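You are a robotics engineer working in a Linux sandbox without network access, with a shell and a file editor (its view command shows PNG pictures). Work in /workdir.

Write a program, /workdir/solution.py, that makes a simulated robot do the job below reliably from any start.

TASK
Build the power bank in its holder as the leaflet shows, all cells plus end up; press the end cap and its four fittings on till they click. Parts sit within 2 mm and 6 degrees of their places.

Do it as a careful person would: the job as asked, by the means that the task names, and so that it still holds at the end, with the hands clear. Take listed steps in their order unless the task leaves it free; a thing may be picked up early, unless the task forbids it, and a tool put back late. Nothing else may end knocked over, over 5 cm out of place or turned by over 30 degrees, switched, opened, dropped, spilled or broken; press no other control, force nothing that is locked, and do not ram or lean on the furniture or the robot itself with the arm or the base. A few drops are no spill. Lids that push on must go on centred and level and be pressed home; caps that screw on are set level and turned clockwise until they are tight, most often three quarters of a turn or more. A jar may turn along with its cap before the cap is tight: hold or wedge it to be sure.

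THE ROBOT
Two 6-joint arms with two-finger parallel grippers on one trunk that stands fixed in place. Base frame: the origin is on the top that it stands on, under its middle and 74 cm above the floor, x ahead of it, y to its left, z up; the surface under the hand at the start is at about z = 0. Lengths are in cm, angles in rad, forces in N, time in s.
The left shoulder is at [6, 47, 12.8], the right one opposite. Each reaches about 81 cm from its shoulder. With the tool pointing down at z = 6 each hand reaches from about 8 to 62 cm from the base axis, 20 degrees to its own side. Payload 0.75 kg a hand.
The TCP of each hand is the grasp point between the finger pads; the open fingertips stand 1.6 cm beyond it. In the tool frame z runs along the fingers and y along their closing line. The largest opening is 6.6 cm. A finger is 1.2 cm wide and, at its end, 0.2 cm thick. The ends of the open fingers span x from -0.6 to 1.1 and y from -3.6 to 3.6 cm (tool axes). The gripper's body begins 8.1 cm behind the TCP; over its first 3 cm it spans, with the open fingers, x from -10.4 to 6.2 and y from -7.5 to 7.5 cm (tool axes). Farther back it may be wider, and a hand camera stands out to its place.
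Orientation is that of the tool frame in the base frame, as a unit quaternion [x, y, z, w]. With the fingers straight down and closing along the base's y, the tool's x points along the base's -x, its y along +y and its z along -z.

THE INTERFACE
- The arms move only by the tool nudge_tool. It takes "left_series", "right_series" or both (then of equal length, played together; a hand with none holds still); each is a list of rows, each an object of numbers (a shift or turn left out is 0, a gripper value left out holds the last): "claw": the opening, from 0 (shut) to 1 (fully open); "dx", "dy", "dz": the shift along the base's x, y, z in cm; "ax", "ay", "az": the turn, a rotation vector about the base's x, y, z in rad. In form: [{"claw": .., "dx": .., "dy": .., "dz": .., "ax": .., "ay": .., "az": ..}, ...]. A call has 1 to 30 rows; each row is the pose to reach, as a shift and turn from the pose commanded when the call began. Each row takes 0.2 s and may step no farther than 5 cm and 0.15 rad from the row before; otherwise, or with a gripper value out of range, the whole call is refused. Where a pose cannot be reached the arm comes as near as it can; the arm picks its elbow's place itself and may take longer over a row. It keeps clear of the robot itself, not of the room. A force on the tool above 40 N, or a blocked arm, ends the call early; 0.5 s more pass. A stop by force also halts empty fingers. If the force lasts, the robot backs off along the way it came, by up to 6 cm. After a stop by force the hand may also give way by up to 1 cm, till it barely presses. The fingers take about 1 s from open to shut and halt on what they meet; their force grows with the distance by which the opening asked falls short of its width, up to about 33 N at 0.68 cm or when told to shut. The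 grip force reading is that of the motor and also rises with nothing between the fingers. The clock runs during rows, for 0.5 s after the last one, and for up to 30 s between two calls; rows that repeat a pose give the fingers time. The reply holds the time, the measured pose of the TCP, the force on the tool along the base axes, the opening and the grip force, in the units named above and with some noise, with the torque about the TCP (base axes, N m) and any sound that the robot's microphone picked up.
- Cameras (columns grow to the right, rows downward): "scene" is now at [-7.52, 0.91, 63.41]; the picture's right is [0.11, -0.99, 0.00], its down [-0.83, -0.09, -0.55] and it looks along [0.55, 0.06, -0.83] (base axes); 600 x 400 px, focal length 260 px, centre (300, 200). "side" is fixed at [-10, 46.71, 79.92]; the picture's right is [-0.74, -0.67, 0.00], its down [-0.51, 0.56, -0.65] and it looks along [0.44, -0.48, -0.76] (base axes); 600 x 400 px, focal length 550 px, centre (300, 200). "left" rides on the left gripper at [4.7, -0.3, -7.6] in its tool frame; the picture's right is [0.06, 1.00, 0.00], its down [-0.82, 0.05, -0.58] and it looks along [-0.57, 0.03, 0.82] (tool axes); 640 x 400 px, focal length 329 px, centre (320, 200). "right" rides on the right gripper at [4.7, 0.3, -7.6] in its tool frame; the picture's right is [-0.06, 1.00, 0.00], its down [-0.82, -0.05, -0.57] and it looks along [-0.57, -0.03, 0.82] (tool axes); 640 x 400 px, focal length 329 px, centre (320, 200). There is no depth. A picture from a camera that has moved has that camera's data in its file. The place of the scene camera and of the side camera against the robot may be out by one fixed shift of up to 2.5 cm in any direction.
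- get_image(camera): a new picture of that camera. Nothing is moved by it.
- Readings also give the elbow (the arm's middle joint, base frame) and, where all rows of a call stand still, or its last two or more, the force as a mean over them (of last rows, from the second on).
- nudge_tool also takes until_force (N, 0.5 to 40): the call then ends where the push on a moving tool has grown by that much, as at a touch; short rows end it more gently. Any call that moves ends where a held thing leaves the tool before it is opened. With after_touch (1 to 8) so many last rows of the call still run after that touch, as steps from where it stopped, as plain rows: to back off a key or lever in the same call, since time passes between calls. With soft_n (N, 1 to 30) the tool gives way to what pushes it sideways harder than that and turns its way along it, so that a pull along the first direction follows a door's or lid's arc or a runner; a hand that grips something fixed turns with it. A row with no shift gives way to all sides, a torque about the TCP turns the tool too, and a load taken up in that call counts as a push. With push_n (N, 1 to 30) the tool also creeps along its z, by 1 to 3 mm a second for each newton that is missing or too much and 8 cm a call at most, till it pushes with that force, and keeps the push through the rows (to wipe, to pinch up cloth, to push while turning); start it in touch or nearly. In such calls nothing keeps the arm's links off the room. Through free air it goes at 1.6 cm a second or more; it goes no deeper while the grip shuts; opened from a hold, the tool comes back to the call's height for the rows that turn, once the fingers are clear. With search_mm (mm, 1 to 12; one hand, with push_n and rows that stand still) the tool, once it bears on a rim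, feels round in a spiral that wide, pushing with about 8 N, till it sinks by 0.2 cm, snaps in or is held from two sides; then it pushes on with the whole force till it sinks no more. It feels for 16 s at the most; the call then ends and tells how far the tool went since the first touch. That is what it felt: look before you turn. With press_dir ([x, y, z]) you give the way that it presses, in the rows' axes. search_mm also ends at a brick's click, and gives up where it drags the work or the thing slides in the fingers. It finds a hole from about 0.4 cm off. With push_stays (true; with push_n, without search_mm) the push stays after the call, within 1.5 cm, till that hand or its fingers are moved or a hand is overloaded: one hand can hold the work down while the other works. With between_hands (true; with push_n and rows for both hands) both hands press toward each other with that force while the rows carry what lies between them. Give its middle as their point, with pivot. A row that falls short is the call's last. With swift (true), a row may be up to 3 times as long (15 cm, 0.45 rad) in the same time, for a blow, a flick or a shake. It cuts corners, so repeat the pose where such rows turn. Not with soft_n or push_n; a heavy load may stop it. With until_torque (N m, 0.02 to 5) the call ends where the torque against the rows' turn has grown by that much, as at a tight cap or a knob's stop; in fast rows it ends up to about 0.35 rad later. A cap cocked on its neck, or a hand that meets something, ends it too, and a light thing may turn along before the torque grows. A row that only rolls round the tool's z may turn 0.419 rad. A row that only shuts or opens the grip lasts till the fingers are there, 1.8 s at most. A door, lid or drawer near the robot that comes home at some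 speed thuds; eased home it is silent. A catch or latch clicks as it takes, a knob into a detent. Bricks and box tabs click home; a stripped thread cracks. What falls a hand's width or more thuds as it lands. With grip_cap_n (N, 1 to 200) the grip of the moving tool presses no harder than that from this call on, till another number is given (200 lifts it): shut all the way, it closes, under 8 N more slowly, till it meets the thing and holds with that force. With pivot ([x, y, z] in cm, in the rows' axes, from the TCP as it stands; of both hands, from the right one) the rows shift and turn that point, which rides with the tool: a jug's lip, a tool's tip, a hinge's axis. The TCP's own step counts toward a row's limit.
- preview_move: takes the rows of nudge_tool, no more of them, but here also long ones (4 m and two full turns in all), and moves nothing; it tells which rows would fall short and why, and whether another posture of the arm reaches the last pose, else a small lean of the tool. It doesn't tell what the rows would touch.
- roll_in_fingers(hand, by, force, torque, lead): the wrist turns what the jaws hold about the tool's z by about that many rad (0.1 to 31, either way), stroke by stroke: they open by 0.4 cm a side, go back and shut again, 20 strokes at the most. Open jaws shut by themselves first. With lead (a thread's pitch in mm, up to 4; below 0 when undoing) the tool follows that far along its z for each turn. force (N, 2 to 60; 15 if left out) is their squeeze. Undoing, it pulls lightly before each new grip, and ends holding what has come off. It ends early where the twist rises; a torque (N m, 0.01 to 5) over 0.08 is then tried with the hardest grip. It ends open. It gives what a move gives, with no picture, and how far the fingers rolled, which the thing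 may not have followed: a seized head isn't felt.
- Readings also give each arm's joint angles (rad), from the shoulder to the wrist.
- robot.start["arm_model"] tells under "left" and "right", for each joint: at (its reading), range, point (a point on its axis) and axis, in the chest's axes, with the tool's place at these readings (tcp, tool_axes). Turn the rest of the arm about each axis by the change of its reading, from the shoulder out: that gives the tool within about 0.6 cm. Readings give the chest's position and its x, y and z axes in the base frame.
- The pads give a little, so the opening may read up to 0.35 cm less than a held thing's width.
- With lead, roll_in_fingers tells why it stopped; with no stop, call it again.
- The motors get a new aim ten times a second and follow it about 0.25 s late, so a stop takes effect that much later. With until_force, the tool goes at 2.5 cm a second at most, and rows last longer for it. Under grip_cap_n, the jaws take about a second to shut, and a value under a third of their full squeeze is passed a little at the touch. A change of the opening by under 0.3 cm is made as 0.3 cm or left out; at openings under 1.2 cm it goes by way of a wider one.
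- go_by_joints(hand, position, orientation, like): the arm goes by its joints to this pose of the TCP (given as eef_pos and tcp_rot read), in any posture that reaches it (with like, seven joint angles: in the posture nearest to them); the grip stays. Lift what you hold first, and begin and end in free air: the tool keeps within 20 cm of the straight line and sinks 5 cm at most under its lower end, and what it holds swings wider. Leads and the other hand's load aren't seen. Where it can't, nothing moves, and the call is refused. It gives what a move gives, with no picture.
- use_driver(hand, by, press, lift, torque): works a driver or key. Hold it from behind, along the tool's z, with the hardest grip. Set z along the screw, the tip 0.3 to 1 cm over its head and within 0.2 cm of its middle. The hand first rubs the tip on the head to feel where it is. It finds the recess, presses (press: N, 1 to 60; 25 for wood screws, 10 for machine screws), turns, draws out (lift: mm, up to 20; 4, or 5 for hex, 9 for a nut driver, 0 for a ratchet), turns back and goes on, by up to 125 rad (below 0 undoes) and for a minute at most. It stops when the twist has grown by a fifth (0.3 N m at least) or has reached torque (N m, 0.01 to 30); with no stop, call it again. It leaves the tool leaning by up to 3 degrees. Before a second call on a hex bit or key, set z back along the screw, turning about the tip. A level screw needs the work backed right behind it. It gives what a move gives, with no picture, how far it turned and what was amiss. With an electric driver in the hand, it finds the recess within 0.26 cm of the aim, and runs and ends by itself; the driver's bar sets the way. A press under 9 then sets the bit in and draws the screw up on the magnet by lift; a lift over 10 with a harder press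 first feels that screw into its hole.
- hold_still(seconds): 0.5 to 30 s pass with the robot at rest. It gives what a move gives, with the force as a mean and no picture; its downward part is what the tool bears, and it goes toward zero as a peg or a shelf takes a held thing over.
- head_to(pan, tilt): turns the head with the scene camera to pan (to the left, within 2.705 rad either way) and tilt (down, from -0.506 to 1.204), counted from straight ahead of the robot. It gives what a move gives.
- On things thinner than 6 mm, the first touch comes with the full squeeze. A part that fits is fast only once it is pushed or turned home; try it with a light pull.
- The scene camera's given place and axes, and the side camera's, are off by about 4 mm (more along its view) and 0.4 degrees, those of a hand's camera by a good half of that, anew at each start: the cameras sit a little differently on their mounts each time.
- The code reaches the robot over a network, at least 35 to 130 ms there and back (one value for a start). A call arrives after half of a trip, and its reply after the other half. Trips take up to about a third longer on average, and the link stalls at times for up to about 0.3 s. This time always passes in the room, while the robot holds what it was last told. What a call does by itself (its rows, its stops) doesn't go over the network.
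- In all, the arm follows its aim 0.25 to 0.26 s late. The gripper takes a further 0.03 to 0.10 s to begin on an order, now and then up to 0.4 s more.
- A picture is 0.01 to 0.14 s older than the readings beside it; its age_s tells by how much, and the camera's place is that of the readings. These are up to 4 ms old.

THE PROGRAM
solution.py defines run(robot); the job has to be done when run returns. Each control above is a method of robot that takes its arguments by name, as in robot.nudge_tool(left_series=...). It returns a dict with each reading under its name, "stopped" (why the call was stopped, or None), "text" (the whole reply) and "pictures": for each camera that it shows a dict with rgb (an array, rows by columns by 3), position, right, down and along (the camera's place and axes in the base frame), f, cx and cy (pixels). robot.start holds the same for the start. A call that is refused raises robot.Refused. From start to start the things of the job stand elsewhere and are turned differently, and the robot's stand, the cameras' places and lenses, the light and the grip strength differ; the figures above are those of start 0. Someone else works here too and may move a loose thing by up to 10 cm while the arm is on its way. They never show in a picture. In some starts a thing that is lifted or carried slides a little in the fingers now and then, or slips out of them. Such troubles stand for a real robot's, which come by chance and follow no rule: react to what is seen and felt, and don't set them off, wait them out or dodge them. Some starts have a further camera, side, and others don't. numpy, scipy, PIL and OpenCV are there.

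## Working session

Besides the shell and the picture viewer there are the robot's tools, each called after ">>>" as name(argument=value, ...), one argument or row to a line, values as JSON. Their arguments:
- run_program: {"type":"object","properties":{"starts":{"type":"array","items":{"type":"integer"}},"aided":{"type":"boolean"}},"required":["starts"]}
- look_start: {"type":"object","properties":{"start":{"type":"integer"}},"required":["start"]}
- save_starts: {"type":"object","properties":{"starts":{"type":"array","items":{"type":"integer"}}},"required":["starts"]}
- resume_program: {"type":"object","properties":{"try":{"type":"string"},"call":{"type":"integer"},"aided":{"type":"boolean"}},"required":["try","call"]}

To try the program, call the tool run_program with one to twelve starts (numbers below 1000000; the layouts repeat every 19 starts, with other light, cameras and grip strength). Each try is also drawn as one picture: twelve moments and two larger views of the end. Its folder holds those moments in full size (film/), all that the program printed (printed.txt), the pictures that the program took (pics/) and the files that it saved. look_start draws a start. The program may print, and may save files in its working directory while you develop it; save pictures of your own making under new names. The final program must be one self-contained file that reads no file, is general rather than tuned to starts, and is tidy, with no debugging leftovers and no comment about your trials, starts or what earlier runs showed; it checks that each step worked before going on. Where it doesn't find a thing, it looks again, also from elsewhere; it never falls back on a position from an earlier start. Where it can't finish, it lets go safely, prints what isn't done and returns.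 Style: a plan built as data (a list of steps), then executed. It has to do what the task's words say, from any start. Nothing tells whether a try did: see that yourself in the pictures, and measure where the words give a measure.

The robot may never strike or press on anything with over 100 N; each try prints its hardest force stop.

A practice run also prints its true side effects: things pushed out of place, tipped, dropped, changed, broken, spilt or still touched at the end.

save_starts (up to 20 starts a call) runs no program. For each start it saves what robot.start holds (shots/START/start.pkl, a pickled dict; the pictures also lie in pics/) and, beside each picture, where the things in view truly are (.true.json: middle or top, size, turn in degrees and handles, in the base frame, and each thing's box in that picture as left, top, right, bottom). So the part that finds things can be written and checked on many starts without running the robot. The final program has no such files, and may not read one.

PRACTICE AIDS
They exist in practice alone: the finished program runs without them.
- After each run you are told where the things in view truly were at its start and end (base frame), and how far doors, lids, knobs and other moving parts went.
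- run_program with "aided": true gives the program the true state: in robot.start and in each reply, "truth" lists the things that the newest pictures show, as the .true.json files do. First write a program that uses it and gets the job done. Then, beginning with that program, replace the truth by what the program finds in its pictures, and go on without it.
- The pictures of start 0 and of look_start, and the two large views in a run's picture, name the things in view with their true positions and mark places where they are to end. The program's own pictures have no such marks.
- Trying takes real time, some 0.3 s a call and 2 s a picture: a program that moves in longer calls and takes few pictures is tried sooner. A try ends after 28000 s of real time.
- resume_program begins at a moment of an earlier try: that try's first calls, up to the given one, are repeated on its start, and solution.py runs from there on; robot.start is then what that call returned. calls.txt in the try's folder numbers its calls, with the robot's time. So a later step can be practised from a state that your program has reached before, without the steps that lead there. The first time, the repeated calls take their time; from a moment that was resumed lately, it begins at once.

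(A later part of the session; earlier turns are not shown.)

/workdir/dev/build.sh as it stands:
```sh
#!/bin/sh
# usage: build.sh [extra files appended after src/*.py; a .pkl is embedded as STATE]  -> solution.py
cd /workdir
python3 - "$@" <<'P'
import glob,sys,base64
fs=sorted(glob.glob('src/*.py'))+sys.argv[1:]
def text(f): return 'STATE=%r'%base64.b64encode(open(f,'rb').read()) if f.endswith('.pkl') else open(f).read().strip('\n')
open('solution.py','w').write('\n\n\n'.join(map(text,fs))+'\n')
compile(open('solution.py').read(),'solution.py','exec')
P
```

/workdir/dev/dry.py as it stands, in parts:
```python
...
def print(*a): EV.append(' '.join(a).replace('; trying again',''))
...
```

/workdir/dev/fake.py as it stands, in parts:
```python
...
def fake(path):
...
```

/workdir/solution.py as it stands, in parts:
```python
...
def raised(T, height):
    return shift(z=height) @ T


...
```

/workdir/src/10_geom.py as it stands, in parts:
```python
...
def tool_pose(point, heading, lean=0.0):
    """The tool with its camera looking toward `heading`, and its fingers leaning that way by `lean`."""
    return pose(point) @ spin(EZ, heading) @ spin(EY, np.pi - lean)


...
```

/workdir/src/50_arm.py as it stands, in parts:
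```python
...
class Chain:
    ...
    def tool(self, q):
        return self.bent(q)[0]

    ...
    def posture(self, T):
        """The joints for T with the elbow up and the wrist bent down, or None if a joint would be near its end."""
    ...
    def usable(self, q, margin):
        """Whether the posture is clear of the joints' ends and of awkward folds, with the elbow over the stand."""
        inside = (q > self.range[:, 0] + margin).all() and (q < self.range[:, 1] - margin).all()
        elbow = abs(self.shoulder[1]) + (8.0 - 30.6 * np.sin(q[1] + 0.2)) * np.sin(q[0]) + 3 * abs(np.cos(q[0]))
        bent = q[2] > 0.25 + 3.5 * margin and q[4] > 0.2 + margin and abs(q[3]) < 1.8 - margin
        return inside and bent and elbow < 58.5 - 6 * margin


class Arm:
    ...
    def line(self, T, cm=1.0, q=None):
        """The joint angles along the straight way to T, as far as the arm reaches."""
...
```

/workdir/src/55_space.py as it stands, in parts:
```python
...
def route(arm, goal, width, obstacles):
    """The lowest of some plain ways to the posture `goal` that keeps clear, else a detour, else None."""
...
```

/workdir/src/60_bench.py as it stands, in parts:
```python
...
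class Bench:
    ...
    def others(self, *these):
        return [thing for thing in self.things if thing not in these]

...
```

```bash
cd /workdir; cat src/55_space.py; cat src/50_arm.py
```

```text
# ---------------------------------------------------------------- keeping clear

def lattice(xs, ys, zs, radius):
    """Balls (x, y, z, radius) on a grid."""
    points = np.stack(np.meshgrid(xs, ys, zs), -1).reshape(-1, 3)
    return np.c_[points, np.full(len(points), radius)]


def finger_balls():
    balls = []
    for z in (1.4, 0.8, 0.1, -0.7, -1.6, -2.5, -3.5, -5.0, -6.5):
        part = min((1.46 - z) / 5, 1.2)
        xs, ys = np.linspace(-0.11 - 1.8 * part, 0.94 + 0.9 * part, 3), (0.5 * part + 0.1, 2.6 * part + 0.2)
        balls.append(lattice(xs, ys, [z], 0.1 + 0.35 * part))
    return np.vstack(balls)


BENCH_END = 61.0  # a wall may stand that far to either side
FINGER = finger_balls()
PALM = np.vstack([lattice((-2, 0, 2), np.linspace(-6.8, 6.8, 9), [-8.8], 1.4),
                  lattice((3.5, 5.3), (-1, 1), [-8.2], 1.6),
                  lattice((-9.6, -7, -4.5), (-1.5, 1.5), (-11.3, -13.5), 1.6),
                  lattice([0], [0], (-12, -15, -18, -21), 4.5)])
POLE = [Thing(Kind('foot of the pole', (10.6, 10.6, 7.6), [Slab(disc(4.7), 0, 5, 'grey')], turns=0), np.eye(4)),
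        Thing(Kind('pole', (7.2, 7.2, 70), [], turns=0), spin(EY, -5 * DEG))]


def room(arm, q, width, obstacles, load=None, table=True):
    """How far the arm in posture q, with the points `load` in its tool frame, stays from all that is around."""
    T, _, joints = arm.chain.bent(q)
    finger = FINGER + (0, width / 2, 0, 0)
    balls = np.vstack([finger, finger * (1, -1, 1, 1), PALM] + ([] if load is None else [np.c_[load, load[:, 0] * 0]]))
    points = np.vstack([apply(T, balls[:, :3]), np.linspace(joints[2], joints[4], 7)])
    radii = np.r_[balls[:, 3], np.full(7, 4.0)]
    least = min((points[:, 2] - radii).min() if table else 5.0, BENCH_END - (np.abs(points[:, 1]) + radii).max())
    for thing in (*obstacles, arm.foot):
        near = np.linalg.norm(points - thing.middle, axis=1) - radii < np.linalg.norm(thing.kind.size) / 2 + least
        if near.any():
            least = min(least, (thing.distance(points[near]) - radii[near]).min())
    return least


def lifted(arm, q, height):
    """Posture q with the arm swung up, at the shoulder while that leans forward, till the tool is that high."""
    q = q.copy()
    while arm.chain.tool(q)[2, 3] < height and q[2] > 0.4:
        q[1 if q[1] > -0.1 else 2] -= 0.02
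        q[4] += 0.02 * (q[4] < 2.05)
    return q


def detour(arm, goal, free):
    """A way to the posture `goal`, found by growing a tree from each end toward random postures; or None."""
    def grow(tree, target):
        branch = min(tree, key=lambda vias: np.linalg.norm((vias[-1] - target) * (3, 3, 2, 1, 1, 0.6)))
        steps = arm.arc(branch[-1], target)
        clear = list(takewhile(free, steps))
        tree.append(branch + clear[-1:])
        return tree[-1], len(clear) == len(steps)

    chance, trees = np.random.default_rng(0), [[[arm.q]], [[goal]]]
    for order in (1, -1) * 150:
        first, second = trees[::order]
        target = arm.q + (goal - arm.q) * chance.random() + chance.normal(size=6) * (0.3, 0.3, 0.4, 0.3, 0.4, 0.8)
        one = grow(first, target)[0]
        other, met = grow(second, one[-1])
        if met:
            vias, path = (one + other[-2::-1])[::order], []
            while len(vias) > 1:
                far = next((k for k in range(len(vias) - 1, 1, -1) if all(map(free, arm.arc(vias[0], vias[k])))), 1)
                path, vias = path + arm.arc(vias[0], vias[far]) + [vias[far]], vias[far:]
            return path
    return None


def route(arm, goal, width, obstacles):
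    """The lowest of some plain ways to the posture `goal` that keeps clear, else a detour, else None."""
    load = apply(arm.grip, arm.held.outline()) if arm.held else None
    ends = np.array([room(arm, q, width, obstacles, load) for q in (arm.q, goal)])
    tips = np.array([arm.chain.tool(q)[:3, 3] for q in (arm.q, goal)])

    def free(q, margin=0.9, plumb=True, climb=0.8):
        """Whether there is that margin, or nearly as much room as at an end close by, and the hand has climbed."""
        tip = arm.chain.tool(q)[:3, 3]
        away = np.linalg.norm((tips - tip) * (1, 1, not plumb), axis=1)
        return (arm.chain.usable(q, 0) and tip[2] > min(11, *(tips[:, 2] + climb * away - 0.5)) * (climb > 0)
                and room(arm, q, width, obstacles, load) >= min(margin, *(ends - 0.15 + 0.1 * margin * away)))

    for margin, plumb in ((1.5, 0), (1.5, 3), (0.7, 0), (0.7, 3), (0.7, 7)):
        up, down = ([q] + (arm.line(raised(arm.chain.tool(q), plumb), q=q) if plumb else []) for q in (arm.q, goal))
        for height, drawn_in in ((0, 0), (11, 0), (14, 0), (18, 0), (23, 0), (18, 0.4), (25, 0.4), (25, -0.4)):
            vias = [lifted(arm, q, height) for q in (up[-1], down[-1])]
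            if drawn_in:
                vias.insert(1, lifted(arm, sum(vias) / 2 + np.array([0, -0.7, 1, 0, -0.3, 0]) * drawn_in, height))
            path = list(up)
            for q in vias + down[-1:]:
                if np.abs(q - path[-1]).max() > 1e-6:
                    path += arm.arc(path[-1], q)
            path = path[1:] + down[-2::-1] or [goal]
            if all(free(q, margin, plumb, 0) for q in path):
                return path
    return detour(arm, goal, free)
# ---------------------------------------------------------------- the arms

class Trouble(Exception):
    """A step went wrong.  `lost` is the thing, if any, whose place is no longer known."""

    def __init__(self, what, lost=None):
        super().__init__(what)
        self.lost = lost


class NoWay(Trouble):
    """The arm cannot get there."""


class Chain:
    """The kinematics of one arm, with the errors of its joint readings."""

    JOINTS = [0, 1, 3, 4, 5, 6]
    UNSURE = np.r_[[2.5 * DEG] * 6, [0.6 * DEG] * 4, [0.5] * 3, [0.4 * DEG] * 3]

    def __init__(self, model, chest):
        self.at, self.range, points, axes = (np.array(model[key], float)[self.JOINTS]
                                             for key in ('at', 'range', 'point', 'axis'))
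        self.points, self.axes = apply(chest, points), unit(axes) @ chest[:3, :3].T
        self.home = chest @ pose(model['tcp'], Rotation.from_matrix(np.array(model['tool_axes']).T).as_matrix())
        self.shoulder = self.points[1]
        self.errors = np.zeros(len(self.UNSURE))

    def nominal(self, q):
        """The tool's pose, its Jacobian and the places of the joints, if the readings were true."""
        R, t, axes, points = np.eye(3), np.zeros(3), [], []
        for axis, point, angle in zip(self.axes, self.points, q - self.at):
            axes.append(R @ axis)
            points.append(R @ point + t)
            R = R @ turn(axis * angle)
            t = points[-1] - R @ point
        T, axes, points = pose(t, R) @ self.home, np.array(axes), np.array(points)
        return T, np.vstack([np.cross(axes, T[:3, 3] - points).T, axes.T]), points

    def bent(self, q, errors=None):
        """The same with the errors: offsets of the joints, their sag under gravity and a shift of the whole arm."""
        errors = self.errors if errors is None else errors
        T, J, _ = self.nominal(q)
        lever = (J[2] - 12 * np.cross(J[3:].T, T[:3, 2])[:, 2]) / 50
        T, J, points = self.nominal(q + errors[:6] + np.r_[0, errors[6:10], 0] * lever)
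        return step6(errors[10:]) @ T, J, points

    def tool(self, q):
        return self.bent(q)[0]

    def solve(self, T, q, model=None):
        """The joints near q that bring the tool to T, or None."""
        for _ in range(20):
            now, J, _ = (model or self.bent)(q)
            dq = np.linalg.solve(J + 1e-9 * np.eye(6), gap6(now, T))
            size = np.abs(dq).max()
            q = q + dq * min(1.0, 0.5 / max(size, 1e-9))
            if size < 2e-5:
                return q
        return None

    def posture(self, T):
        """The joints for T with the elbow up and the wrist bent down, or None if a joint would be near its end."""
        wrist = T[:3, 3] - 20 * T[:3, 2] - self.shoulder
        if np.linalg.norm(wrist) > 59.0:
            return None
        q = self.at.copy()
        before = self.points[4] - self.shoulder
        q[0] = wrap(q[0] + (np.arctan2(wrist[1], wrist[0]) - np.arctan2(before[1], before[0])) * self.axes[0, 2])
        q[1:5] = 0.4, 1.1, 0.0, 1.5
        now, J, _ = self.nominal(q)
        spun = now[:3, :3].T @ T[:3, :3]
        q[5] += np.arctan2(spun[1, 0] - spun[0, 1], spun[0, 0] + spun[1, 1]) * np.sign(J[3:, 5] @ now[:3, 2])
        q = self.solve(T, q)
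        if q is None:
            return None
        q[5] = wrap(q[5])
        return q if self.usable(q, 0.08) else None

    def usable(self, q, margin):
        """Whether the posture is clear of the joints' ends and of awkward folds, with the elbow over the stand."""
        inside = (q > self.range[:, 0] + margin).all() and (q < self.range[:, 1] - margin).all()
        elbow = abs(self.shoulder[1]) + (8.0 - 30.6 * np.sin(q[1] + 0.2)) * np.sin(q[0]) + 3 * abs(np.cos(q[0]))
        bent = q[2] > 0.25 + 3.5 * margin and q[4] > 0.2 + margin and abs(q[3]) < 1.8 - margin
        return inside and bent and elbow < 58.5 - 6 * margin


class Arm:
    """Moves one arm.  Friction keeps each joint behind its aim, so the aim is set that far ahead (`slack`)."""

    BAND = np.array([2.2, 14.0, 6.0, 3.5, 7.0, 3.5]) * 1e-3
    GIVE = np.array([0, 5.0, 5.0, 0, 20.0, 0]) * 1e-5  # rad for each N cm

    def __init__(self, robot, side):
        self.robot, self.side = robot, side
        start = robot.start
        chest = pose(start['chest position'], Rotation.from_matrix(np.array(start['chest axes']).T).as_matrix())
        self.chain = Chain(start['arm_model'][side], chest)
        self.foot = Thing(Kind('foot of the arm', (20, 20, 16), [], turns=0), shift(*self.chain.shoulder[:2]))
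        self.slack = np.zeros(6)
        self.held = self.grip = self.settled = None
        self.clicked = False
        self.take(start)
        self.full = self.width
        self.mount = inv(self.read) @ View(start['pictures'][side]).T

    def take(self, reply):
        self.reply = reply
        self.read = pose(reply[self.side + '_eef_pos'], Rotation.from_quat(reply[self.side + '_tcp_rot']).as_matrix())
        q = np.array(reply[self.side + '_joint angles'])[Chain.JOINTS]
        exact = self.chain.solve(self.read, q, self.chain.nominal)
        self.q = q if exact is None else exact
        self.width, self.force = reply[self.side + '_width'], reply[self.side + '_force']
        if self.held:
            self.held.T = self.T @ self.grip

    @property
    def T(self):
        return self.chain.tool(self.q)

    def bearing(self, point):
        """The direction from the shoulder to the point."""
        return np.arctan2(*(point - self.chain.shoulder)[1::-1])

    def view(self):
        view = View(self.robot.get_image(camera=self.side)['pictures'][self.side], self.T @ self.mount)
        view.hand = Fingers(view, self.mount, self.width)
        return view

    def send(self, rows, width=None, **how):
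        """Runs rows of shifts and turns; tells whether they ran to their end."""
        series = [dict(zip(('dx', 'dy', 'dz', 'ax', 'ay', 'az'), map(float, row))) for row in rows]
        if width is not None:
            series = [dict(row, claw=float(np.clip(width / self.full, 0, 1))) for row in series]
        try:
            self.take(self.robot.nudge_tool(**{self.side + '_series': series}, **how))
        except self.robot.Refused as refusal:
            raise NoWay('the %s arm refuses: %s' % (self.side, refusal)) from None
        heard = str(self.reply.get('heard'))
        self.clicked = (self.clicked or 'snap' in heard or 'click' in heard) and 'pop' not in heard
        if self.reply['stopped']:
            self.slack = np.zeros(6)
        return not self.reply['stopped']

    def jaws(self, width):
        return self.send(np.zeros((2, 6)), width)

    def relax(self):
        """Takes the slack out of the aim, so that the arm does not creep on."""
        row, self.slack = -self.chain.nominal(self.q)[1] @ self.slack, np.zeros(6)
        self.send([row])

    def press(self):
        """Leans straight down, 3 N harder each time, till it clicks; then eases off, but not so far as to pull."""
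        J = self.chain.nominal(self.q)[1]
        lean, count = -3 * J[2] * self.GIVE, 0
        while count < 16 and not self.clicked and self.force[2] < 27 and np.linalg.norm(self.force) < 35:
            if not self.send([J @ lean]):
                return
            count += 1
        back = count / 2 if self.clicked else count
        if count and self.send(np.linspace(0, -back * J @ lean, 5)[1:]):
            self.slack = self.slack + (count - back) * lean

    def rub(self):
        """Pushes down and feels round in a spiral, till what is under the fingertips sinks."""
        self.send(np.zeros((2, 6)), push_n=15, search_mm=5, press_dir=[0, 0, -1])
        self.slack = np.zeros(6)

    def unfold(self, T):
        """Rises and goes by the joints to pose T, in the usual posture."""
        self.send(np.linspace(0, 1, 9)[1:, None] * (0, 0, max(T[2, 3] - self.T[2, 3], 0), 0, 0, 0))
        q = self.chain.posture(T)
        read, self.slack = self.chain.nominal(q)[0], np.zeros(6)
        self.take(self.robot.go_by_joints(hand=self.side, position=read[:3, 3].tolist(),
                                          orientation=Rotation.from_matrix(read[:3, :3]).as_quat().tolist(),
                                          like=np.insert(q, 2, 0).tolist()))

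    def follow(self, path, width=None, rest=0):
        """Runs through a list of joint angles, and rests for some rows at its end."""
        path = list(path) + [path[-1]] * rest
        for first in range(0, len(path), 28):
            origin, before, rows = self.chain.tool(self.q + self.slack), path[first - 1] if first else self.q, []
            last = np.zeros(6)
            for q in path[first:first + 28]:
                self.slack = np.where(np.abs(q - before) > 3e-4, np.sign(q - before) * self.BAND, self.slack)
                step = gap6(origin, self.chain.tool(q + self.slack)) - last
                last = last + step / max(1.0, np.linalg.norm(step[:3]) / 4.8, np.linalg.norm(step[3:]) / 0.14)
                rows.append(last)
                before = q
            if not self.send(rows, width):
                return False
        return True

    def error(self, T, point):
        """The shift of a point in the tool's frame, and the turn, that are missing to pose T."""
        return gap6(self.T @ pose(point), T @ pose(point))

    def creep(self, want):
        """A short shift and turn of the tool.  The arm ignores tiny turns, so a turn starts with a wiggle."""
        turning, roll = want[3:].any(), self.T[:3, 2]
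        used, J = np.repeat([1, turning], 3), self.chain.nominal(self.q)[1]
        n = int(np.ceil(max(np.linalg.norm(want[:3]) / 0.5, np.linalg.norm(want[3:]) / 0.05, 0.5)))
        shares, wiggle = np.arange(1, n + 1)[:, None] / n, np.zeros((n + turning, 6))
        if turning:
            shares = np.vstack([shares[:1] / 2, shares])
            wiggle[:-1, 3:] = roll * 0.02
        step = want.copy()
        for _ in range(25):
            rows, slack = shares * step + wiggle, self.slack
            aims = np.linalg.solve(J, rows.T).T
            for change in np.diff(aims, axis=0, prepend=0):
                slack = np.clip(slack + change, -self.BAND, self.BAND)
            step += (want - J @ (aims[-1] - slack + self.slack)) * used
        before = self.q
        if not self.send(rows):
            return False
        went = self.q - before
        self.slack = np.where((np.abs(went) > 4e-3) & (not turning), np.sign(went) * self.BAND, slack)
        return True

    def steer(self, T, point, turning=False, gain=1.0):
        """One short step down that brings a point in the tool's frame to where it is at pose T."""
        want = self.error(T, point) * np.r_[gain, gain, 1, [turning] * 3]
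        want[2] = min(want[2], -0.05)
        want[:3] -= np.cross(want[3:], self.T[:3, :3] @ point)
        if not self.creep(want):
            raise Trouble('the hand met something')
        return self.error(T, point)

    def line(self, T, cm=1.0, q=None):
        """The joint angles along the straight way to T, as far as the arm reaches."""
        path = [self.q if q is None else q]
        start = self.chain.tool(path[0])
        gap = gap6(start, T)
        n = int(np.ceil(max(np.linalg.norm(gap[:3]) / cm, np.linalg.norm(gap[3:]) / 0.07, 0.5)))
        for k in range(1, n + 1):
            q = self.chain.solve(moved(start, gap * k / n), path[-1])
            if q is None or not self.chain.usable(q, 0.02):
                break
            path.append(q)
        return path[1:] or path

    def arc(self, start, goal):
        """The joint angles between two postures, all joints in step, easing in and out."""
        speeds = np.array([self.chain.nominal(q)[1] @ (goal - start) for q in np.linspace(start, goal, 5)])
        n = max(np.linalg.norm(speeds[:, :3], axis=1).max() / 3.0, np.linalg.norm(speeds[:, 3:], axis=1).max() / 0.1)
        steps = np.r_[0.5, np.ones(int(n)), 0.5]
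        return [start + (goal - start) * part for part in np.cumsum(steps) / steps.sum()]
```

```bash
cd /workdir; cat /tmp/t.py; ps aux | grep t.py | head; sed -n 885,915p runs/062_start193/calls.txt | cut -c1-260; sed -n 55,110p src/60_bench.py
```

```text
exec(open('/workdir/dev/fake.py').read())
import time
b=fake('057_start174/s14.pkl'); c=[t for t in b.all(COVER) if not t.built][0]; step=PLAN[-1]
c.T=flat(14.1,-1.3,.3,127*DEG); goal=b.goal(step); rng=np.random.default_rng(0)
_d=detour
def detour(*a): print('   detour'); return _d(*a)
for k in range(6):
  for a in b.arms: a.chain.errors[:]=0; a.chain.errors[:6]=rng.normal(size=6)*1.5*DEG*(k>0); a.held=None
  for m in [m for m in b.ranked(b.placing_moves(c,goal)) if m.arm.side=='left'][:2]:
    a=m.arm; a.q=a.chain.posture(raised(c.T@m.hold,4)); a.held=c; a.grip=inv(m.hold); T=m.tool_for(goal)
    g=a.chain.posture(raised(pose(unit(T[:3,0]*(1,1,0))*4+T[:3,1]*3.24)@T,2.55))
    if g is None: continue
    p=route(a,g,1,b.others(c)); a.held=None
    print(k,a.q,g,p and (len(p),np.min(p,0),np.max(p,0)),flush=True)
agent    32285  0.0  0.0   4320  2672 ?        S    14:14   0:00 grep t.py
885 1118.2 s nudge_tool
886 1119.6 s nudge_tool
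887 1119.7 s get_image
888 1120.8 s nudge_tool
889 1121.8 s nudge_tool
890 1122.8 s nudge_tool
891 1123.7 s nudge_tool
892 1124.5 s nudge_tool
893 1125.9 s nudge_tool
894 1128.0 s nudge_tool
895 1128.1 s get_image
896 1134.4 s nudge_tool
897 1140.6 s nudge_tool
898 1145.1 s nudge_tool
899 1145.9 s nudge_tool
900 1149.2 s nudge_tool
901 1152.6 s nudge_tool
902 1156.2 s nudge_tool
903 1159.6 s nudge_tool
904 1163.0 s nudge_tool
905 1166.1 s nudge_tool
906 1169.3 s nudge_tool

    def look_at(self, arm, T, point, seen_at):
        """A picture of the point, taken with the hand open and turned much as T."""
        for view in self.first_view(arm, self.viewpoints(arm, T, point, seen_at)):
            return view
        raise NoWay('the %s hand cannot get a view' % arm.side)

    def park(self, arm):
        if np.linalg.norm(arm.T[:3, 3] - self.home(arm)[:3, 3]) > 6:
            self.go(arm, self.home(arm), None if arm.held else arm.full, 0)

    def travel(self, arm, T, width=None, rest=2):
        for other in self.arms:
            if other is not arm:
                self.park(other)
        self.go(arm, T, width, rest)

    def go(self, arm, T, width, rest):
        if not arm.chain.usable(arm.q, -0.03):
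            arm.unfold(self.home(arm))
        goal = arm.chain.posture(T)
        path = goal is not None and route(arm, goal, max(width or 0, arm.width), self.others(arm.held))
        if not path:
            raise NoWay('the %s arm has no free way' % arm.side)
        if width is not None:
            rest = max(rest, int(abs(width - arm.width) + 1) - len(path))
        if not arm.follow(path, width, rest):
            raise Trouble('the %s arm was stopped: %s' % (arm.side, arm.reply['stopped']))

    @staticmethod
    def home(arm):
        return tool_pose(arm.chain.shoulder * (1, 0.9, 0) + (18, 0, 24), 0)

    # -- measuring

    def locate(self, views, things, cm, deg, slide=0):
        """Fits the things, as one, to the views.  They may be off by these shifts and turns along and about the
        base axes.  Returns how well the views agree with the result."""
        lead, view = things[0], views[-1]
        if slide:
            edges = [e for e in (Edges(view, thing, self.things) for thing in things) if len(e)]
            if not edges:
                return 0.0
            point = apply(edges[0].body.T, edges[0].p.mean(0))
            jump = pose(view.on_level(view.project(point) + best_slide(edges, slide), point[2]) - point)
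            for thing in things:
                thing.T = jump @ thing.T
        turns = np.broadcast_to(deg, 3) * (1, 1, lead.kind.turns > 0 or abs(lead.T[2, 2]) < 0.9)
        frees = [Free(things, pose(lead.middle), spread(cm, turns))]
        for v in views:
            apart = np.linalg.norm(gap6(v.T, view.T) * (0.01, 0.01, 0.01, 1, 1, 1))
            frees.append(Free([v], v.T, spread(0.01 + 0.15 * apart, 0.04 + 0.3 * apart)))
        poses, start = [v.T for v in views], lead.T
        spans = (8, 6, 4, 3, 2, 2) if slide else (4, 3, 2, 2)
        agreement = pooled(refine(list(product(views, things)), frees, self.things, spans))
        for v, T in zip(views, poses):
```

>>> resume_program(
  try="runs/062_start193",
  call=898,
)

```text
start 193: the program ran to its end; ended at 1156 s after 6 calls; force stops 0; side effects: none; picture: runs/063_start193/film.png
truly, at the start (base frame, cm): purple cell middle [16.6, 20.2, 3.9], turned -90.0 degrees; purple cell middle [9.8, 8.4, 3.3], turned -138.0 degrees; purple cell middle [7.8, -6.3, 3.3], turned -46.0 degrees; purple cell middle [18.2, 30.7, 3.6], turned -168.0 degrees; purple cell middle [22.0, 16.0, 3.9], turned -90.0 degrees; purple cell middle [22.0, 11.8, 3.9], turned -90.0 degrees; orange cell spacer middle [29.8, 23.5, 1.0], turned -88.0 degrees; contact strip middle [35.8, 23.5, 1.1], turned -92.0 degrees; green charge board middle [29.8, 7.5, 1.4], turned -88.0 degrees; charge gauge middle [35.8, 7.5, 1.3], turned -90.0 degrees; blue aluminium sleeve middle [35.3, -10.1, 3.8], turned 78.0 degrees; white end cap middle [27.8, -21.5, 1.5], turned -90.0 degrees; rubber port cover middle [14.1, -1.3, 0.9], turned 127.0 degrees; rubber port cover middle [13.6, -11.6, 0.9], turned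 31.0 degrees; red power button middle [2.9, -16.0, 0.6], turned 97.0 degrees; yellow torch lens middle [-0.2, -16.2, 0.6], turned -71.0 degrees
truly, at the end (base frame, cm): purple cell middle [20.3, -0.6, 4.7], turned -84.0 degrees; purple cell middle [20.3, -6.7, 4.7], turned -132.0 degrees; purple cell middle [20.3, 1.5, 4.7], turned -40.0 degrees; purple cell middle [20.3, 3.5, 4.7], turned -72.0 degrees; purple cell middle [20.3, -4.7, 4.7], turned -113.0 degrees; purple cell middle [20.3, -2.6, 4.7], turned -114.0 degrees; orange cell spacer middle [20.3, -1.6, 8.0], turned -90.0 degrees; contact strip middle [20.3, -1.6, 8.3], turned -90.0 degrees; green charge board middle [20.3, -1.6, 8.9], turned -89.0 degrees; charge gauge middle [20.3, -2.4, 8.9], turned -89.0 degrees; blue aluminium sleeve middle [20.3, -1.5, 6.0], turned 91.0 degrees; white end cap middle [20.3, -1.5, 9.9], turned -89.0 degrees; rubber port cover middle [19.1, 43.1, 0.6], turned 24.0 degrees; rubber port cover middle [20.2, 2.9, 10.5], turned 91.0 degrees; red power button middle [20.3, -4.8, 10.5], turned 42.0 degrees; yellow torch lens middle [20.3, -6.5, 10.5], turned -96.0 degrees
[1.293, 0.972, 0.0, 0.03, -0.073, 2.173, -2.45] [21.57, -3.4, 20.98] stopped in row 17 (left hand): the arm was blocked; the commanded pose is now the measured one
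usable False [[-3.05, 3.05], [-1.82, 1.22], [0.03, 3.11], [-3.05, 3.05], [-1.83, 2.2], [-3.05, 3.05]]
[0.236, -0.571, 0.0, 2.049, 0.028, 1.665, 0.264] [23.99, 42.06, 24.08] 6.57 None True
[1.328, 0.175, 0.0, 1.953, 0.024, 1.054, 0.042] [14.22, 12.17, 5.52] 6.57 None
```

```bash
cd /workdir; cat > /tmp/e.py <<'E'
import re
def sub(f,a,b):
    s=open(f).read(); assert s.count(a)==1,(f,a,s.count(a)); open(f,'w').write(s.replace(a,b))
sub('src/50_arm.py',"def line(self, T, cm=1.0, q=None):","def line(self, T, cm=1.0, q=None, margin=0.02):")
sub('src/50_arm.py',"if q is None or not self.chain.usable(q, 0.02):","if q is None or not self.chain.usable(q, margin):")
sub('src/55_space.py',"""        up, down = ([q] + (arm.line(raised(arm.chain.tool(q), plumb), q=q) if plumb else []) for q in (arm.q, goal))
""","""        up, down = ([q] + (arm.line(raised(arm.chain.tool(q), plumb), q=q, margin=spare) if plumb else [])
                    for q, spare in ((arm.q, 0.02), (goal, 0.06)))
""")
sub('src/55_space.py',"""        return (arm.chain.usable(q, 0) and tip[2] > min(11, *(tips[:, 2] + climb * away - 0.5)) * (climb > 0)
""","""        return (arm.chain.usable(q, min(0.06, 0.01 * climb * away[0]))
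                and tip[2] > min(11, *(tips[:, 2] + climb * away - 0.5)) * (climb > 0)
""")
E
python3 /tmp/e.py && dev/build.sh && awk 'length>120' solution.py; wc -l solution.py; cat dev/fake.py | head -40; grep -n "no free way" -B6 runs/062_start193/printed.txt | head -40; grep -n "Refused" src/*.py
```

```text
2170 solution.py
"""offline Builder from a saved state"""
exec(open('/workdir/dev/off.py').read())
class Fake:
    def __init__(s): s.start=pickle.load(open('/workdir/shots/0/start.pkl','rb'))
def fake(path):
    s=pickle.load(open(glob.glob('/workdir/runs/'+path)[0],'rb')); r=Fake()
    b=Builder(r,Counter(x.kind for x in PLAN)); r.start.update(s['model']); K=kinds()
    for a in b.arms: a.chain=Chain(r.start['arm_model'][a.side],shift(z=12.8))
    for name,size,T,built in [x for x in s['things'] if x[0] in K]:
        t=Thing(K[name],T); t.built=built; b.things.append(t)
    for a,(e,m,sl,f,h,g) in zip(b.arms,s['arms']):
        a.chain.errors,a.mount=e,m; a.q=a.chain.posture(b.home(a))
    b.one(MAT).T[2,3]=0
    return b
1-the left arm was stopped: stopped in row 17 (left hand): the arm was blocked; the commanded pose is now the measured one; trying again
2:the left arm has no free way; trying again
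3:the left arm has no free way; trying again
4:the left arm has no free way; trying again
5:the left arm has no free way; trying again
6:the left arm has no free way; trying again
7:the left arm has no free way; trying again
8:the left arm has no free way; trying again
src/50_arm.py:137:        except self.robot.Refused as refusal:
src/95_run.py:10:    except (Trouble, robot.Refused) as trouble:
src/95_run.py:13:        with suppress(Trouble, robot.Refused):
```

```bash
cd /workdir; sed -i 's/for k in range(6)/for k in range(3)/' /tmp/t.py; timeout 50 python3 /tmp/t.py 2>&1 | tail -20; cat src/95_run.py
```

```text
def run(robot):
    builder, done = Builder(robot, Counter(step.kind for step in PLAN)), 0
    try:
        builder.find_fixtures()
        for step in PLAN:
            if not builder.do(step):
                print('The %s sits in its place, but it has not been heard to click.' % step.kind.name)
            done += 1
        print('The power bank is built.')
    except (Trouble, robot.Refused) as trouble:
        print('Stopped: %s.  Not done: %s.' % (trouble, ', '.join(step.kind.name for step in PLAN[done:])))
    for finish in (builder.empty_hands, *[partial(builder.park, arm) for arm in builder.arms]):
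        with suppress(Trouble, robot.Refused):
            finish()
```

```bash
cd /workdir; cat > /tmp/t2.py <<'E'
exec(open('/workdir/dev/fake.py').read())
import time
b=fake('057_start174/s14.pkl'); a=b.arms[0]; a.held=None
_d=detour
def detour(*x): print('   detour'); return _d(*x)
for p0,p1,y in (((14,12,3),(20.3,-2,14.3),2.5),((14,-1,3),(20.3,0,14.3),-2.5),((30,20,3),(22,-3,13.5),1.)):
    a.q=a.chain.posture(tool_pose(p0,-1.3)); g=a.chain.posture(tool_pose(p1,y))
    if g is None or a.q is None: print('none'); continue
    t=time.time(); p=route(a,g,1,b.others(None)); print(p and (len(p),np.min(p,0).round(2),np.max(p,0).round(2)),time.time()-t)
    print(len(a.line(raised(a.chain.tool(g),7),q=g,margin=.06)),len(a.line(raised(a.chain.tool(g),7),q=g)))
    def free(q): return a.chain.usable(q,.05)
    print(len(_d(a,g,free)))
E
timeout 40 python3 /tmp/t2.py 2>&1 | tail
```

```text
(30, array([ 1.27, -0.04,  1.02,  0.03,  0.98, -2.49]), array([1.33, 0.56, 2.  , 0.04, 1.56, 0.04])) 0.06959033012390137
8 8
27
(18, array([ 1.26,  0.38,  1.16,  0.03,  1.21, -1.22]), array([1.39, 0.53, 1.41, 0.04, 1.51, 0.11])) 0.03893136978149414
8 8
15
(29, array([ 0.83, -0.03,  0.93,  0.03,  0.98, -0.46]), array([1.24, 0.63, 1.99, 0.03, 1.58, 2.27])) 0.09391450881958008
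7 7
25
```

```bash
cd /workdir; cat > /tmp/e.py <<'E'
def sub(f,a,b):
    s=open(f).read(); assert s.count(a)==1,(f,a,s.count(a)); open(f,'w').write(s.replace(a,b))
sub('src/55_space.py',"""        return (arm.chain.usable(q, min(0.06, 0.01 * climb * away[0]))
""","""        return (arm.chain.usable(q, 0) and q[2] > min(0.45, 0.25 + 0.04 * away[0])
""")
sub('src/55_space.py','''"""Whether there is that margin, or nearly as much room as at an end close by, and the hand has climbed."""''',
'''"""Whether the elbow stays bent, the hand has climbed, and there is that margin or nearly as much room as
        at an end close by."""''')
E
python3 /tmp/e.py && dev/build.sh && awk 'length>120' solution.py; timeout 40 python3 /tmp/t2.py 2>&1 | tail; grep -c STATE solution.py; tail -15 solution.py; mkdir -p keep/src_064; cp src/* keep/src_064/; cp solution.py keep/solution_064.py
```

```text
(30, array([ 1.27, -0.04,  1.02,  0.03,  0.98, -2.49]), array([1.33, 0.56, 2.  , 0.04, 1.56, 0.04])) 0.06384682655334473
8 8
27
(18, array([ 1.26,  0.38,  1.16,  0.03,  1.21, -1.22]), array([1.39, 0.53, 1.41, 0.04, 1.51, 0.11])) 0.05481219291687012
8 8
15
(29, array([ 0.83, -0.03,  0.93,  0.03,  0.98, -0.46]), array([1.24, 0.63, 1.99, 0.03, 1.58, 2.27])) 0.09749960899353027
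7 7
25
0

def run(robot):
    builder, done = Builder(robot, Counter(step.kind for step in PLAN)), 0
    try:
        builder.find_fixtures()
        for step in PLAN:
            if not builder.do(step):
                print('The %s sits in its place, but it has not been heard to click.' % step.kind.name)
            done += 1
        print('The power bank is built.')
    except (Trouble, robot.Refused) as trouble:
        print('Stopped: %s.  Not done: %s.' % (trouble, ', '.join(step.kind.name for step in PLAN[done:])))
    for finish in (builder.empty_hands, *[partial(builder.park, arm) for arm in builder.arms]):
        with suppress(Trouble, robot.Refused):
            finish()
```

>>> run_program(
  starts=[198,199,200,201],
)

```text
start 198: the program ran to its end; ended at 1194 s after 1031 calls; force stops 0; side effects: none; picture: runs/064_start198/film.png
truly, at the start (base frame, cm): purple cell middle [26.6, 20.2, 3.9], turned -90.0 degrees; purple cell middle [17.7, 18.1, 0.9], turned -96.0 degrees; purple cell middle [18.0, 6.2, 0.9], turned -95.0 degrees; purple cell middle [49.1, 23.3, 3.6], turned -112.0 degrees; purple cell middle [32.0, 16.0, 3.9], turned -90.0 degrees; purple cell middle [32.0, 11.8, 3.9], turned -90.0 degrees; orange cell spacer middle [34.9, 30.8, 1.0], turned 39.0 degrees; contact strip middle [45.8, 23.5, 1.1], turned -92.0 degrees; green charge board middle [39.8, 7.5, 1.4], turned -88.0 degrees; charge gauge middle [45.8, 7.5, 1.3], turned -90.0 degrees; blue aluminium sleeve middle [47.0, -7.0, 3.8], turned 100.0 degrees; white end cap middle [37.8, -21.5, 1.5], turned -90.0 degrees; rubber port cover middle [20.8, -7.7, 0.6], turned -30.0 degrees; rubber port cover middle [15.2, -6.8, 0.6], turned 155.0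 degrees; red power button middle [17.9, 7.8, 0.6], turned -93.0 degrees; yellow torch lens middle [22.2, -22.6, 0.9], turned -64.0 degrees
truly, at the end (base frame, cm): purple cell middle [30.3, -4.5, 4.7], turned -114.0 degrees; purple cell middle [30.3, 1.7, 4.7], turned -20.0 degrees; purple cell middle [30.3, 3.7, 4.7], turned -74.0 degrees; purple cell middle [30.3, -0.4, 4.7], turned -165.0 degrees; purple cell middle [30.3, -2.4, 4.7], turned -114.0 degrees; purple cell middle [30.3, -6.5, 4.7], turned -113.0 degrees; orange cell spacer middle [30.3, -1.4, 8.0], turned -90.0 degrees; contact strip middle [30.3, -1.4, 8.3], turned -90.0 degrees; green charge board middle [30.3, -1.4, 8.9], turned -90.0 degrees; charge gauge middle [30.3, -2.2, 8.9], turned -90.0 degrees; blue aluminium sleeve middle [30.3, -1.4, 6.0], turned 90.0 degrees; white end cap middle [30.3, -1.4, 9.9], turned -90.0 degrees; rubber port cover middle [30.3, 0.6, 10.5], turned -90.0 degrees; rubber port cover middle [30.3, 3.0, 10.5], turned 91.0 degrees; red power button middle [30.3, -4.7, 10.5], turned -85.0 degrees; yellow torch lens middle [30.3, -6.4, 10.5], turned -56.0 degrees
The power bank is built.

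start 199: the program ran to its end; ended at 1218 s after 1042 calls; force stops 0; side effects: none; picture: runs/064_start199/film.png
truly, at the start (base frame, cm): purple cell middle [26.6, 20.2, 3.9], turned -90.0 degrees; purple cell middle [10.0, 8.8, 3.3], turned -103.0 degrees; purple cell middle [10.6, 1.6, 3.3], turned -20.0 degrees; purple cell middle [32.0, 20.2, 3.9], turned -90.0 degrees; purple cell middle [32.0, 16.0, 3.9], turned -90.0 degrees; purple cell middle [32.0, 11.8, 3.9], turned -90.0 degrees; orange cell spacer middle [32.6, 28.0, 1.0], turned 176.0 degrees; contact strip middle [45.8, 23.5, 1.1], turned -92.0 degrees; green charge board middle [39.8, 7.5, 1.4], turned -88.0 degrees; blue aluminium sleeve middle [45.3, -21.5, 3.8], turned -92.0 degrees; white end cap middle [37.8, -21.5, 1.5], turned -90.0 degrees; rubber port cover middle [27.6, -20.8, 0.9], turned -124.0 degrees; rubber port cover middle [21.1, -11.2, 0.6], turned 85.0 degrees; red power button middle [24.0, -0.1, 0.9], turned 117.0 degrees; yellow torch lens middle [13.0, -13.3, 0.6], turned -160.0 degrees; power bank base middle [30.3, -1.5, 2.3], turned -90.0 degrees
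truly, at the end (base frame, cm): purple cell middle [30.3, -2.6, 4.7], turned -114.0 degrees; purple cell middle [30.3, -6.7, 4.7], turned -127.0 degrees; purple cell middle [30.3, -4.7, 4.7], turned -44.0 degrees; purple cell middle [30.3, 3.5, 4.7], turned -113.0 degrees; purple cell middle [30.3, 1.5, 4.7], turned -113.0 degrees; purple cell middle [30.3, -0.6, 4.7], turned -113.0 degrees; orange cell spacer middle [30.3, -1.6, 8.0], turned 90.0 degrees; contact strip middle [30.3, -1.6, 8.3], turned -90.0 degrees; green charge board middle [30.3, -1.6, 8.9], turned -90.0 degrees; charge gauge middle [30.2, -2.4, 8.9], turned -90.0 degrees; blue aluminium sleeve middle [30.3, -1.5, 6.0], turned -90.0 degrees; white end cap middle [30.3, -1.6, 9.9], turned -90.0 degrees; rubber port cover middle [30.2, 2.8, 10.5], turned -89.0 degrees; rubber port cover middle [30.3, 0.4, 10.5], turned 91.0 degrees; red power button middle [30.3, -4.9, 10.5], turned -144.0 degrees; yellow torch lens middle [30.3, -6.6, 10.5], turned -150.0 degrees
The power bank is built.

start 200: the program ran to its end; ended at 1273 s after 1077 calls; force stops 0; side effects: none; picture: runs/064_start200/film.png
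truly, at the start (base frame, cm): purple cell middle [7.9, 21.4, 0.9], turned 92.0 degrees; purple cell middle [7.9, 18.0, 0.9], turned -93.0 degrees; purple cell middle [5.1, -13.3, 3.3], turned 132.0 degrees; purple cell middle [22.9, 24.9, 3.6], turned -45.0 degrees; purple cell middle [22.0, 16.0, 3.9], turned -90.0 degrees; purple cell middle [22.0, 11.8, 3.9], turned -90.0 degrees; orange cell spacer middle [25.3, 29.2, 1.0], turned -2.0 degrees; contact strip middle [35.8, 23.5, 1.1], turned -92.0 degrees; green charge board middle [29.8, 7.5, 1.4], turned -88.0 degrees; charge gauge middle [35.8, 7.5, 1.3], turned -90.0 degrees; blue aluminium sleeve middle [34.7, -20.8, 3.8], turned -69.0 degrees; white end cap middle [27.8, -21.5, 1.5], turned -90.0 degrees; rubber port cover middle [20.5, -25.6, 0.9], turned -74.0 degrees; rubber port cover middle [16.2, -18.8, 0.9], turned 167.0 degrees; red power button middle [16.8, -12.2, 0.9], turned -10.0 degrees; yellow torch lens middle [10.0, -6.3, 0.6], turned 32.0 degrees
truly, at the end (base frame, cm): purple cell middle [20.3, 3.6, 4.7], turned 132.0 degrees; purple cell middle [20.3, 1.5, 4.7], turned -30.0 degrees; purple cell middle [20.4, -4.6, 4.7], turned 108.0 degrees; purple cell middle [20.4, -6.7, 4.7], turned -67.0 degrees; purple cell middle [20.3, -2.6, 4.7], turned -113.0 degrees; purple cell middle [20.3, -0.6, 4.7], turned -113.0 degrees; orange cell spacer middle [20.3, -1.6, 8.0], turned -89.0 degrees; contact strip middle [20.3, -1.6, 8.3], turned -89.0 degrees; green charge board middle [20.3, -1.6, 8.9], turned -89.0 degrees; charge gauge middle [20.3, -2.4, 8.9], turned -89.0 degrees; blue aluminium sleeve middle [20.3, -1.6, 6.0], turned -89.0 degrees; white end cap middle [20.3, -1.6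, 9.9], turned -89.0 degrees; rubber port cover middle [20.2, 2.8, 10.5], turned -89.0 degrees; rubber port cover middle [20.3, 0.4, 10.5], turned 92.0 degrees; red power button middle [20.4, -4.9, 10.5], turned 38.0 degrees; yellow torch lens middle [20.4, -6.6, 10.5], turned 9.0 degrees
The power bank is built.

start 201: the program ran to its end; ended at 2361 s after 1855 calls; force stops 0; side effects: none; picture: runs/064_start201/film.png
truly, at the start (base frame, cm): purple cell middle [26.6, 20.2, 3.9], turned -90.0 degrees; purple cell middle [14.9, 16.8, 3.3], turned 73.0 degrees; purple cell middle [18.1, 14.7, 0.9], turned 87.0 degrees; purple cell middle [32.0, 20.2, 3.9], turned -90.0 degrees; purple cell middle [32.0, 16.0, 3.9], turned -90.0 degrees; purple cell middle [32.2, -13.3, 3.6], turned 129.0 degrees; orange cell spacer middle [39.4, 26.9, 1.0], turned 97.0 degrees; contact strip middle [45.8, 23.5, 1.1], turned -92.0 degrees; green charge board middle [39.8, 7.5, 1.4], turned -88.0 degrees; charge gauge middle [45.8, 7.5, 1.3], turned -90.0 degrees; blue aluminium sleeve middle [45.4, -19.3, 3.8], turned 58.0 degrees; white end cap middle [37.8, -21.5, 1.5], turned -90.0 degrees; rubber port cover middle [16.1, -12.0, 0.6], turned 36.0 degrees; rubber port cover middle [23.2, -26.4, 0.9], turned -119.0 degrees; red power button middle [29.2, -23.2, 0.9], turned 66.0 degrees; yellow torch lens middle [21.0, -1.4, 0.6], turned -57.0 degrees
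truly, at the end (base frame, cm): purple cell middle [30.4, -4.6, 4.7], turned -116.0 degrees; purple cell middle [30.4, 1.6, 4.7], turned 81.0 degrees; purple cell middle [30.4, 3.6, 4.7], turned 175.0 degrees; purple cell middle [30.4, -0.5, 4.7], turned -115.0 degrees; purple cell middle [30.4, -2.5, 4.7], turned -114.0 degrees; purple cell middle [30.4, -6.6, 4.7], turned 166.0 degrees; orange cell spacer middle [30.4, -1.5, 8.0], turned 90.0 degrees; contact strip middle [24.4, 2.5, 0.4], turned -96.0 degrees; green charge board middle [22.3, -1.4, 0.8], turned -99.0 degrees; charge gauge middle [27.4, -1.5, 1.4], turned -30.0 degrees; blue aluminium sleeve middle [4.7, -23.9, 3.5], turned -178.0 degrees; white end cap middle [37.8, -21.5, 1.5], turned -90.0 degrees; rubber port cover middle [16.1, -12.0, 0.6], turned 36.0 degrees; rubber port cover middle [23.2, -26.4, 0.9], turned -119.0 degrees; red power button middle [29.2, -23.2, 0.9], turned 66.0 degrees; yellow torch lens middle [20.9, -1.4, 0.6], turned -61.0 degrees
the contact strip does not sit right; trying again
the contact strip does not sit right; trying again
the contact strip does not sit right; trying again
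the board does not sit right; trying again
the gauge does not sit right; trying again
the sleeve does not go in; trying again
the place for the sleeve cannot be seen; trying again
the place for the sleeve cannot be seen; trying again
the place for the sleeve cannot be seen; trying again
the place for the sleeve cannot be seen; trying again
the place for the sleeve cannot be seen; trying again
the place for the sleeve cannot be seen; trying again
the place for the sleeve cannot be seen; trying again
Stopped: too many tries have failed.  Not done: sleeve, end cap, red button, yellow lens, port cover, port cover.
```

View /workdir/runs/064_start201/film.png

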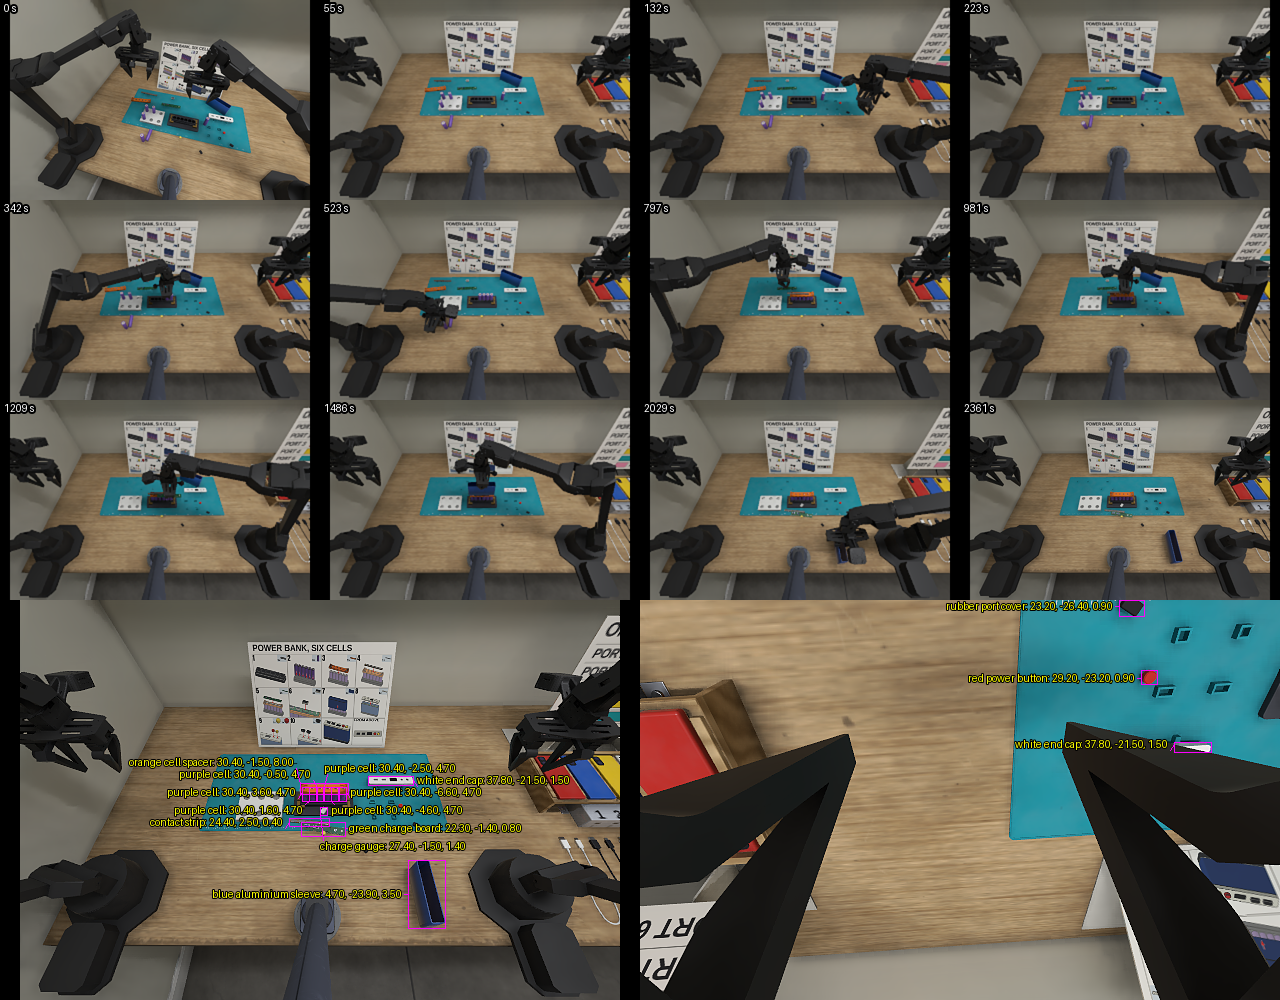

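```bash
cd /workdir; cmp solution.py keep/solution_064.py && echo same; grep -nE "open\(|pickle|truth|STATE|imwrite|\.save\(" solution.py; grep -n "print(" solution.py; ls runs/064_start201 runs/064_start201/film; for s in 191 192 193 194 195 196 197; do echo $s; sort runs/062_start$s/printed.txt | uniq -c | cut -c1-150; done
```

```text
same
2120:                print('%s; trying again' % trouble)
2164:                print('The %s sits in its place, but it has not been heard to click.' % step.kind.name)
2166:        print('The power bank is built.')
2168:        print('Stopped: %s.  Not done: %s.' % (trouble, ', '.join(step.kind.name for step in PLAN[done:])))
runs/064_start201:
calls.txt
film
film.png
pics
printed.txt
solution.py

runs/064_start201/film:
00_0s.png
01_55s.png
02_132s.png
03_223s.png
04_342s.png
05_523s.png
06_797s.png
07_981s.png
08_1209s.png
09_1486s.png
10_2029s.png
11_2361s.png
191
      1 The power bank is built.
      1 the cell has slipped in the fingers; trying again
192
      1 The power bank is built.
193
      1 Stopped: too many tries have failed.  Not done: port cover.
      7 the left arm has no free way; trying again
      1 the left arm was stopped: stopped in row 17 (left hand): the arm was blocked; the commanded pose is now the measured one; trying again
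194
      1 The power bank is built.
      1 the red button is not where it was; trying again
195
      1 The power bank is built.
196
      1 The power bank is built.
      1 the cell has slipped in the fingers; trying again
197
      1 The power bank is built.
```

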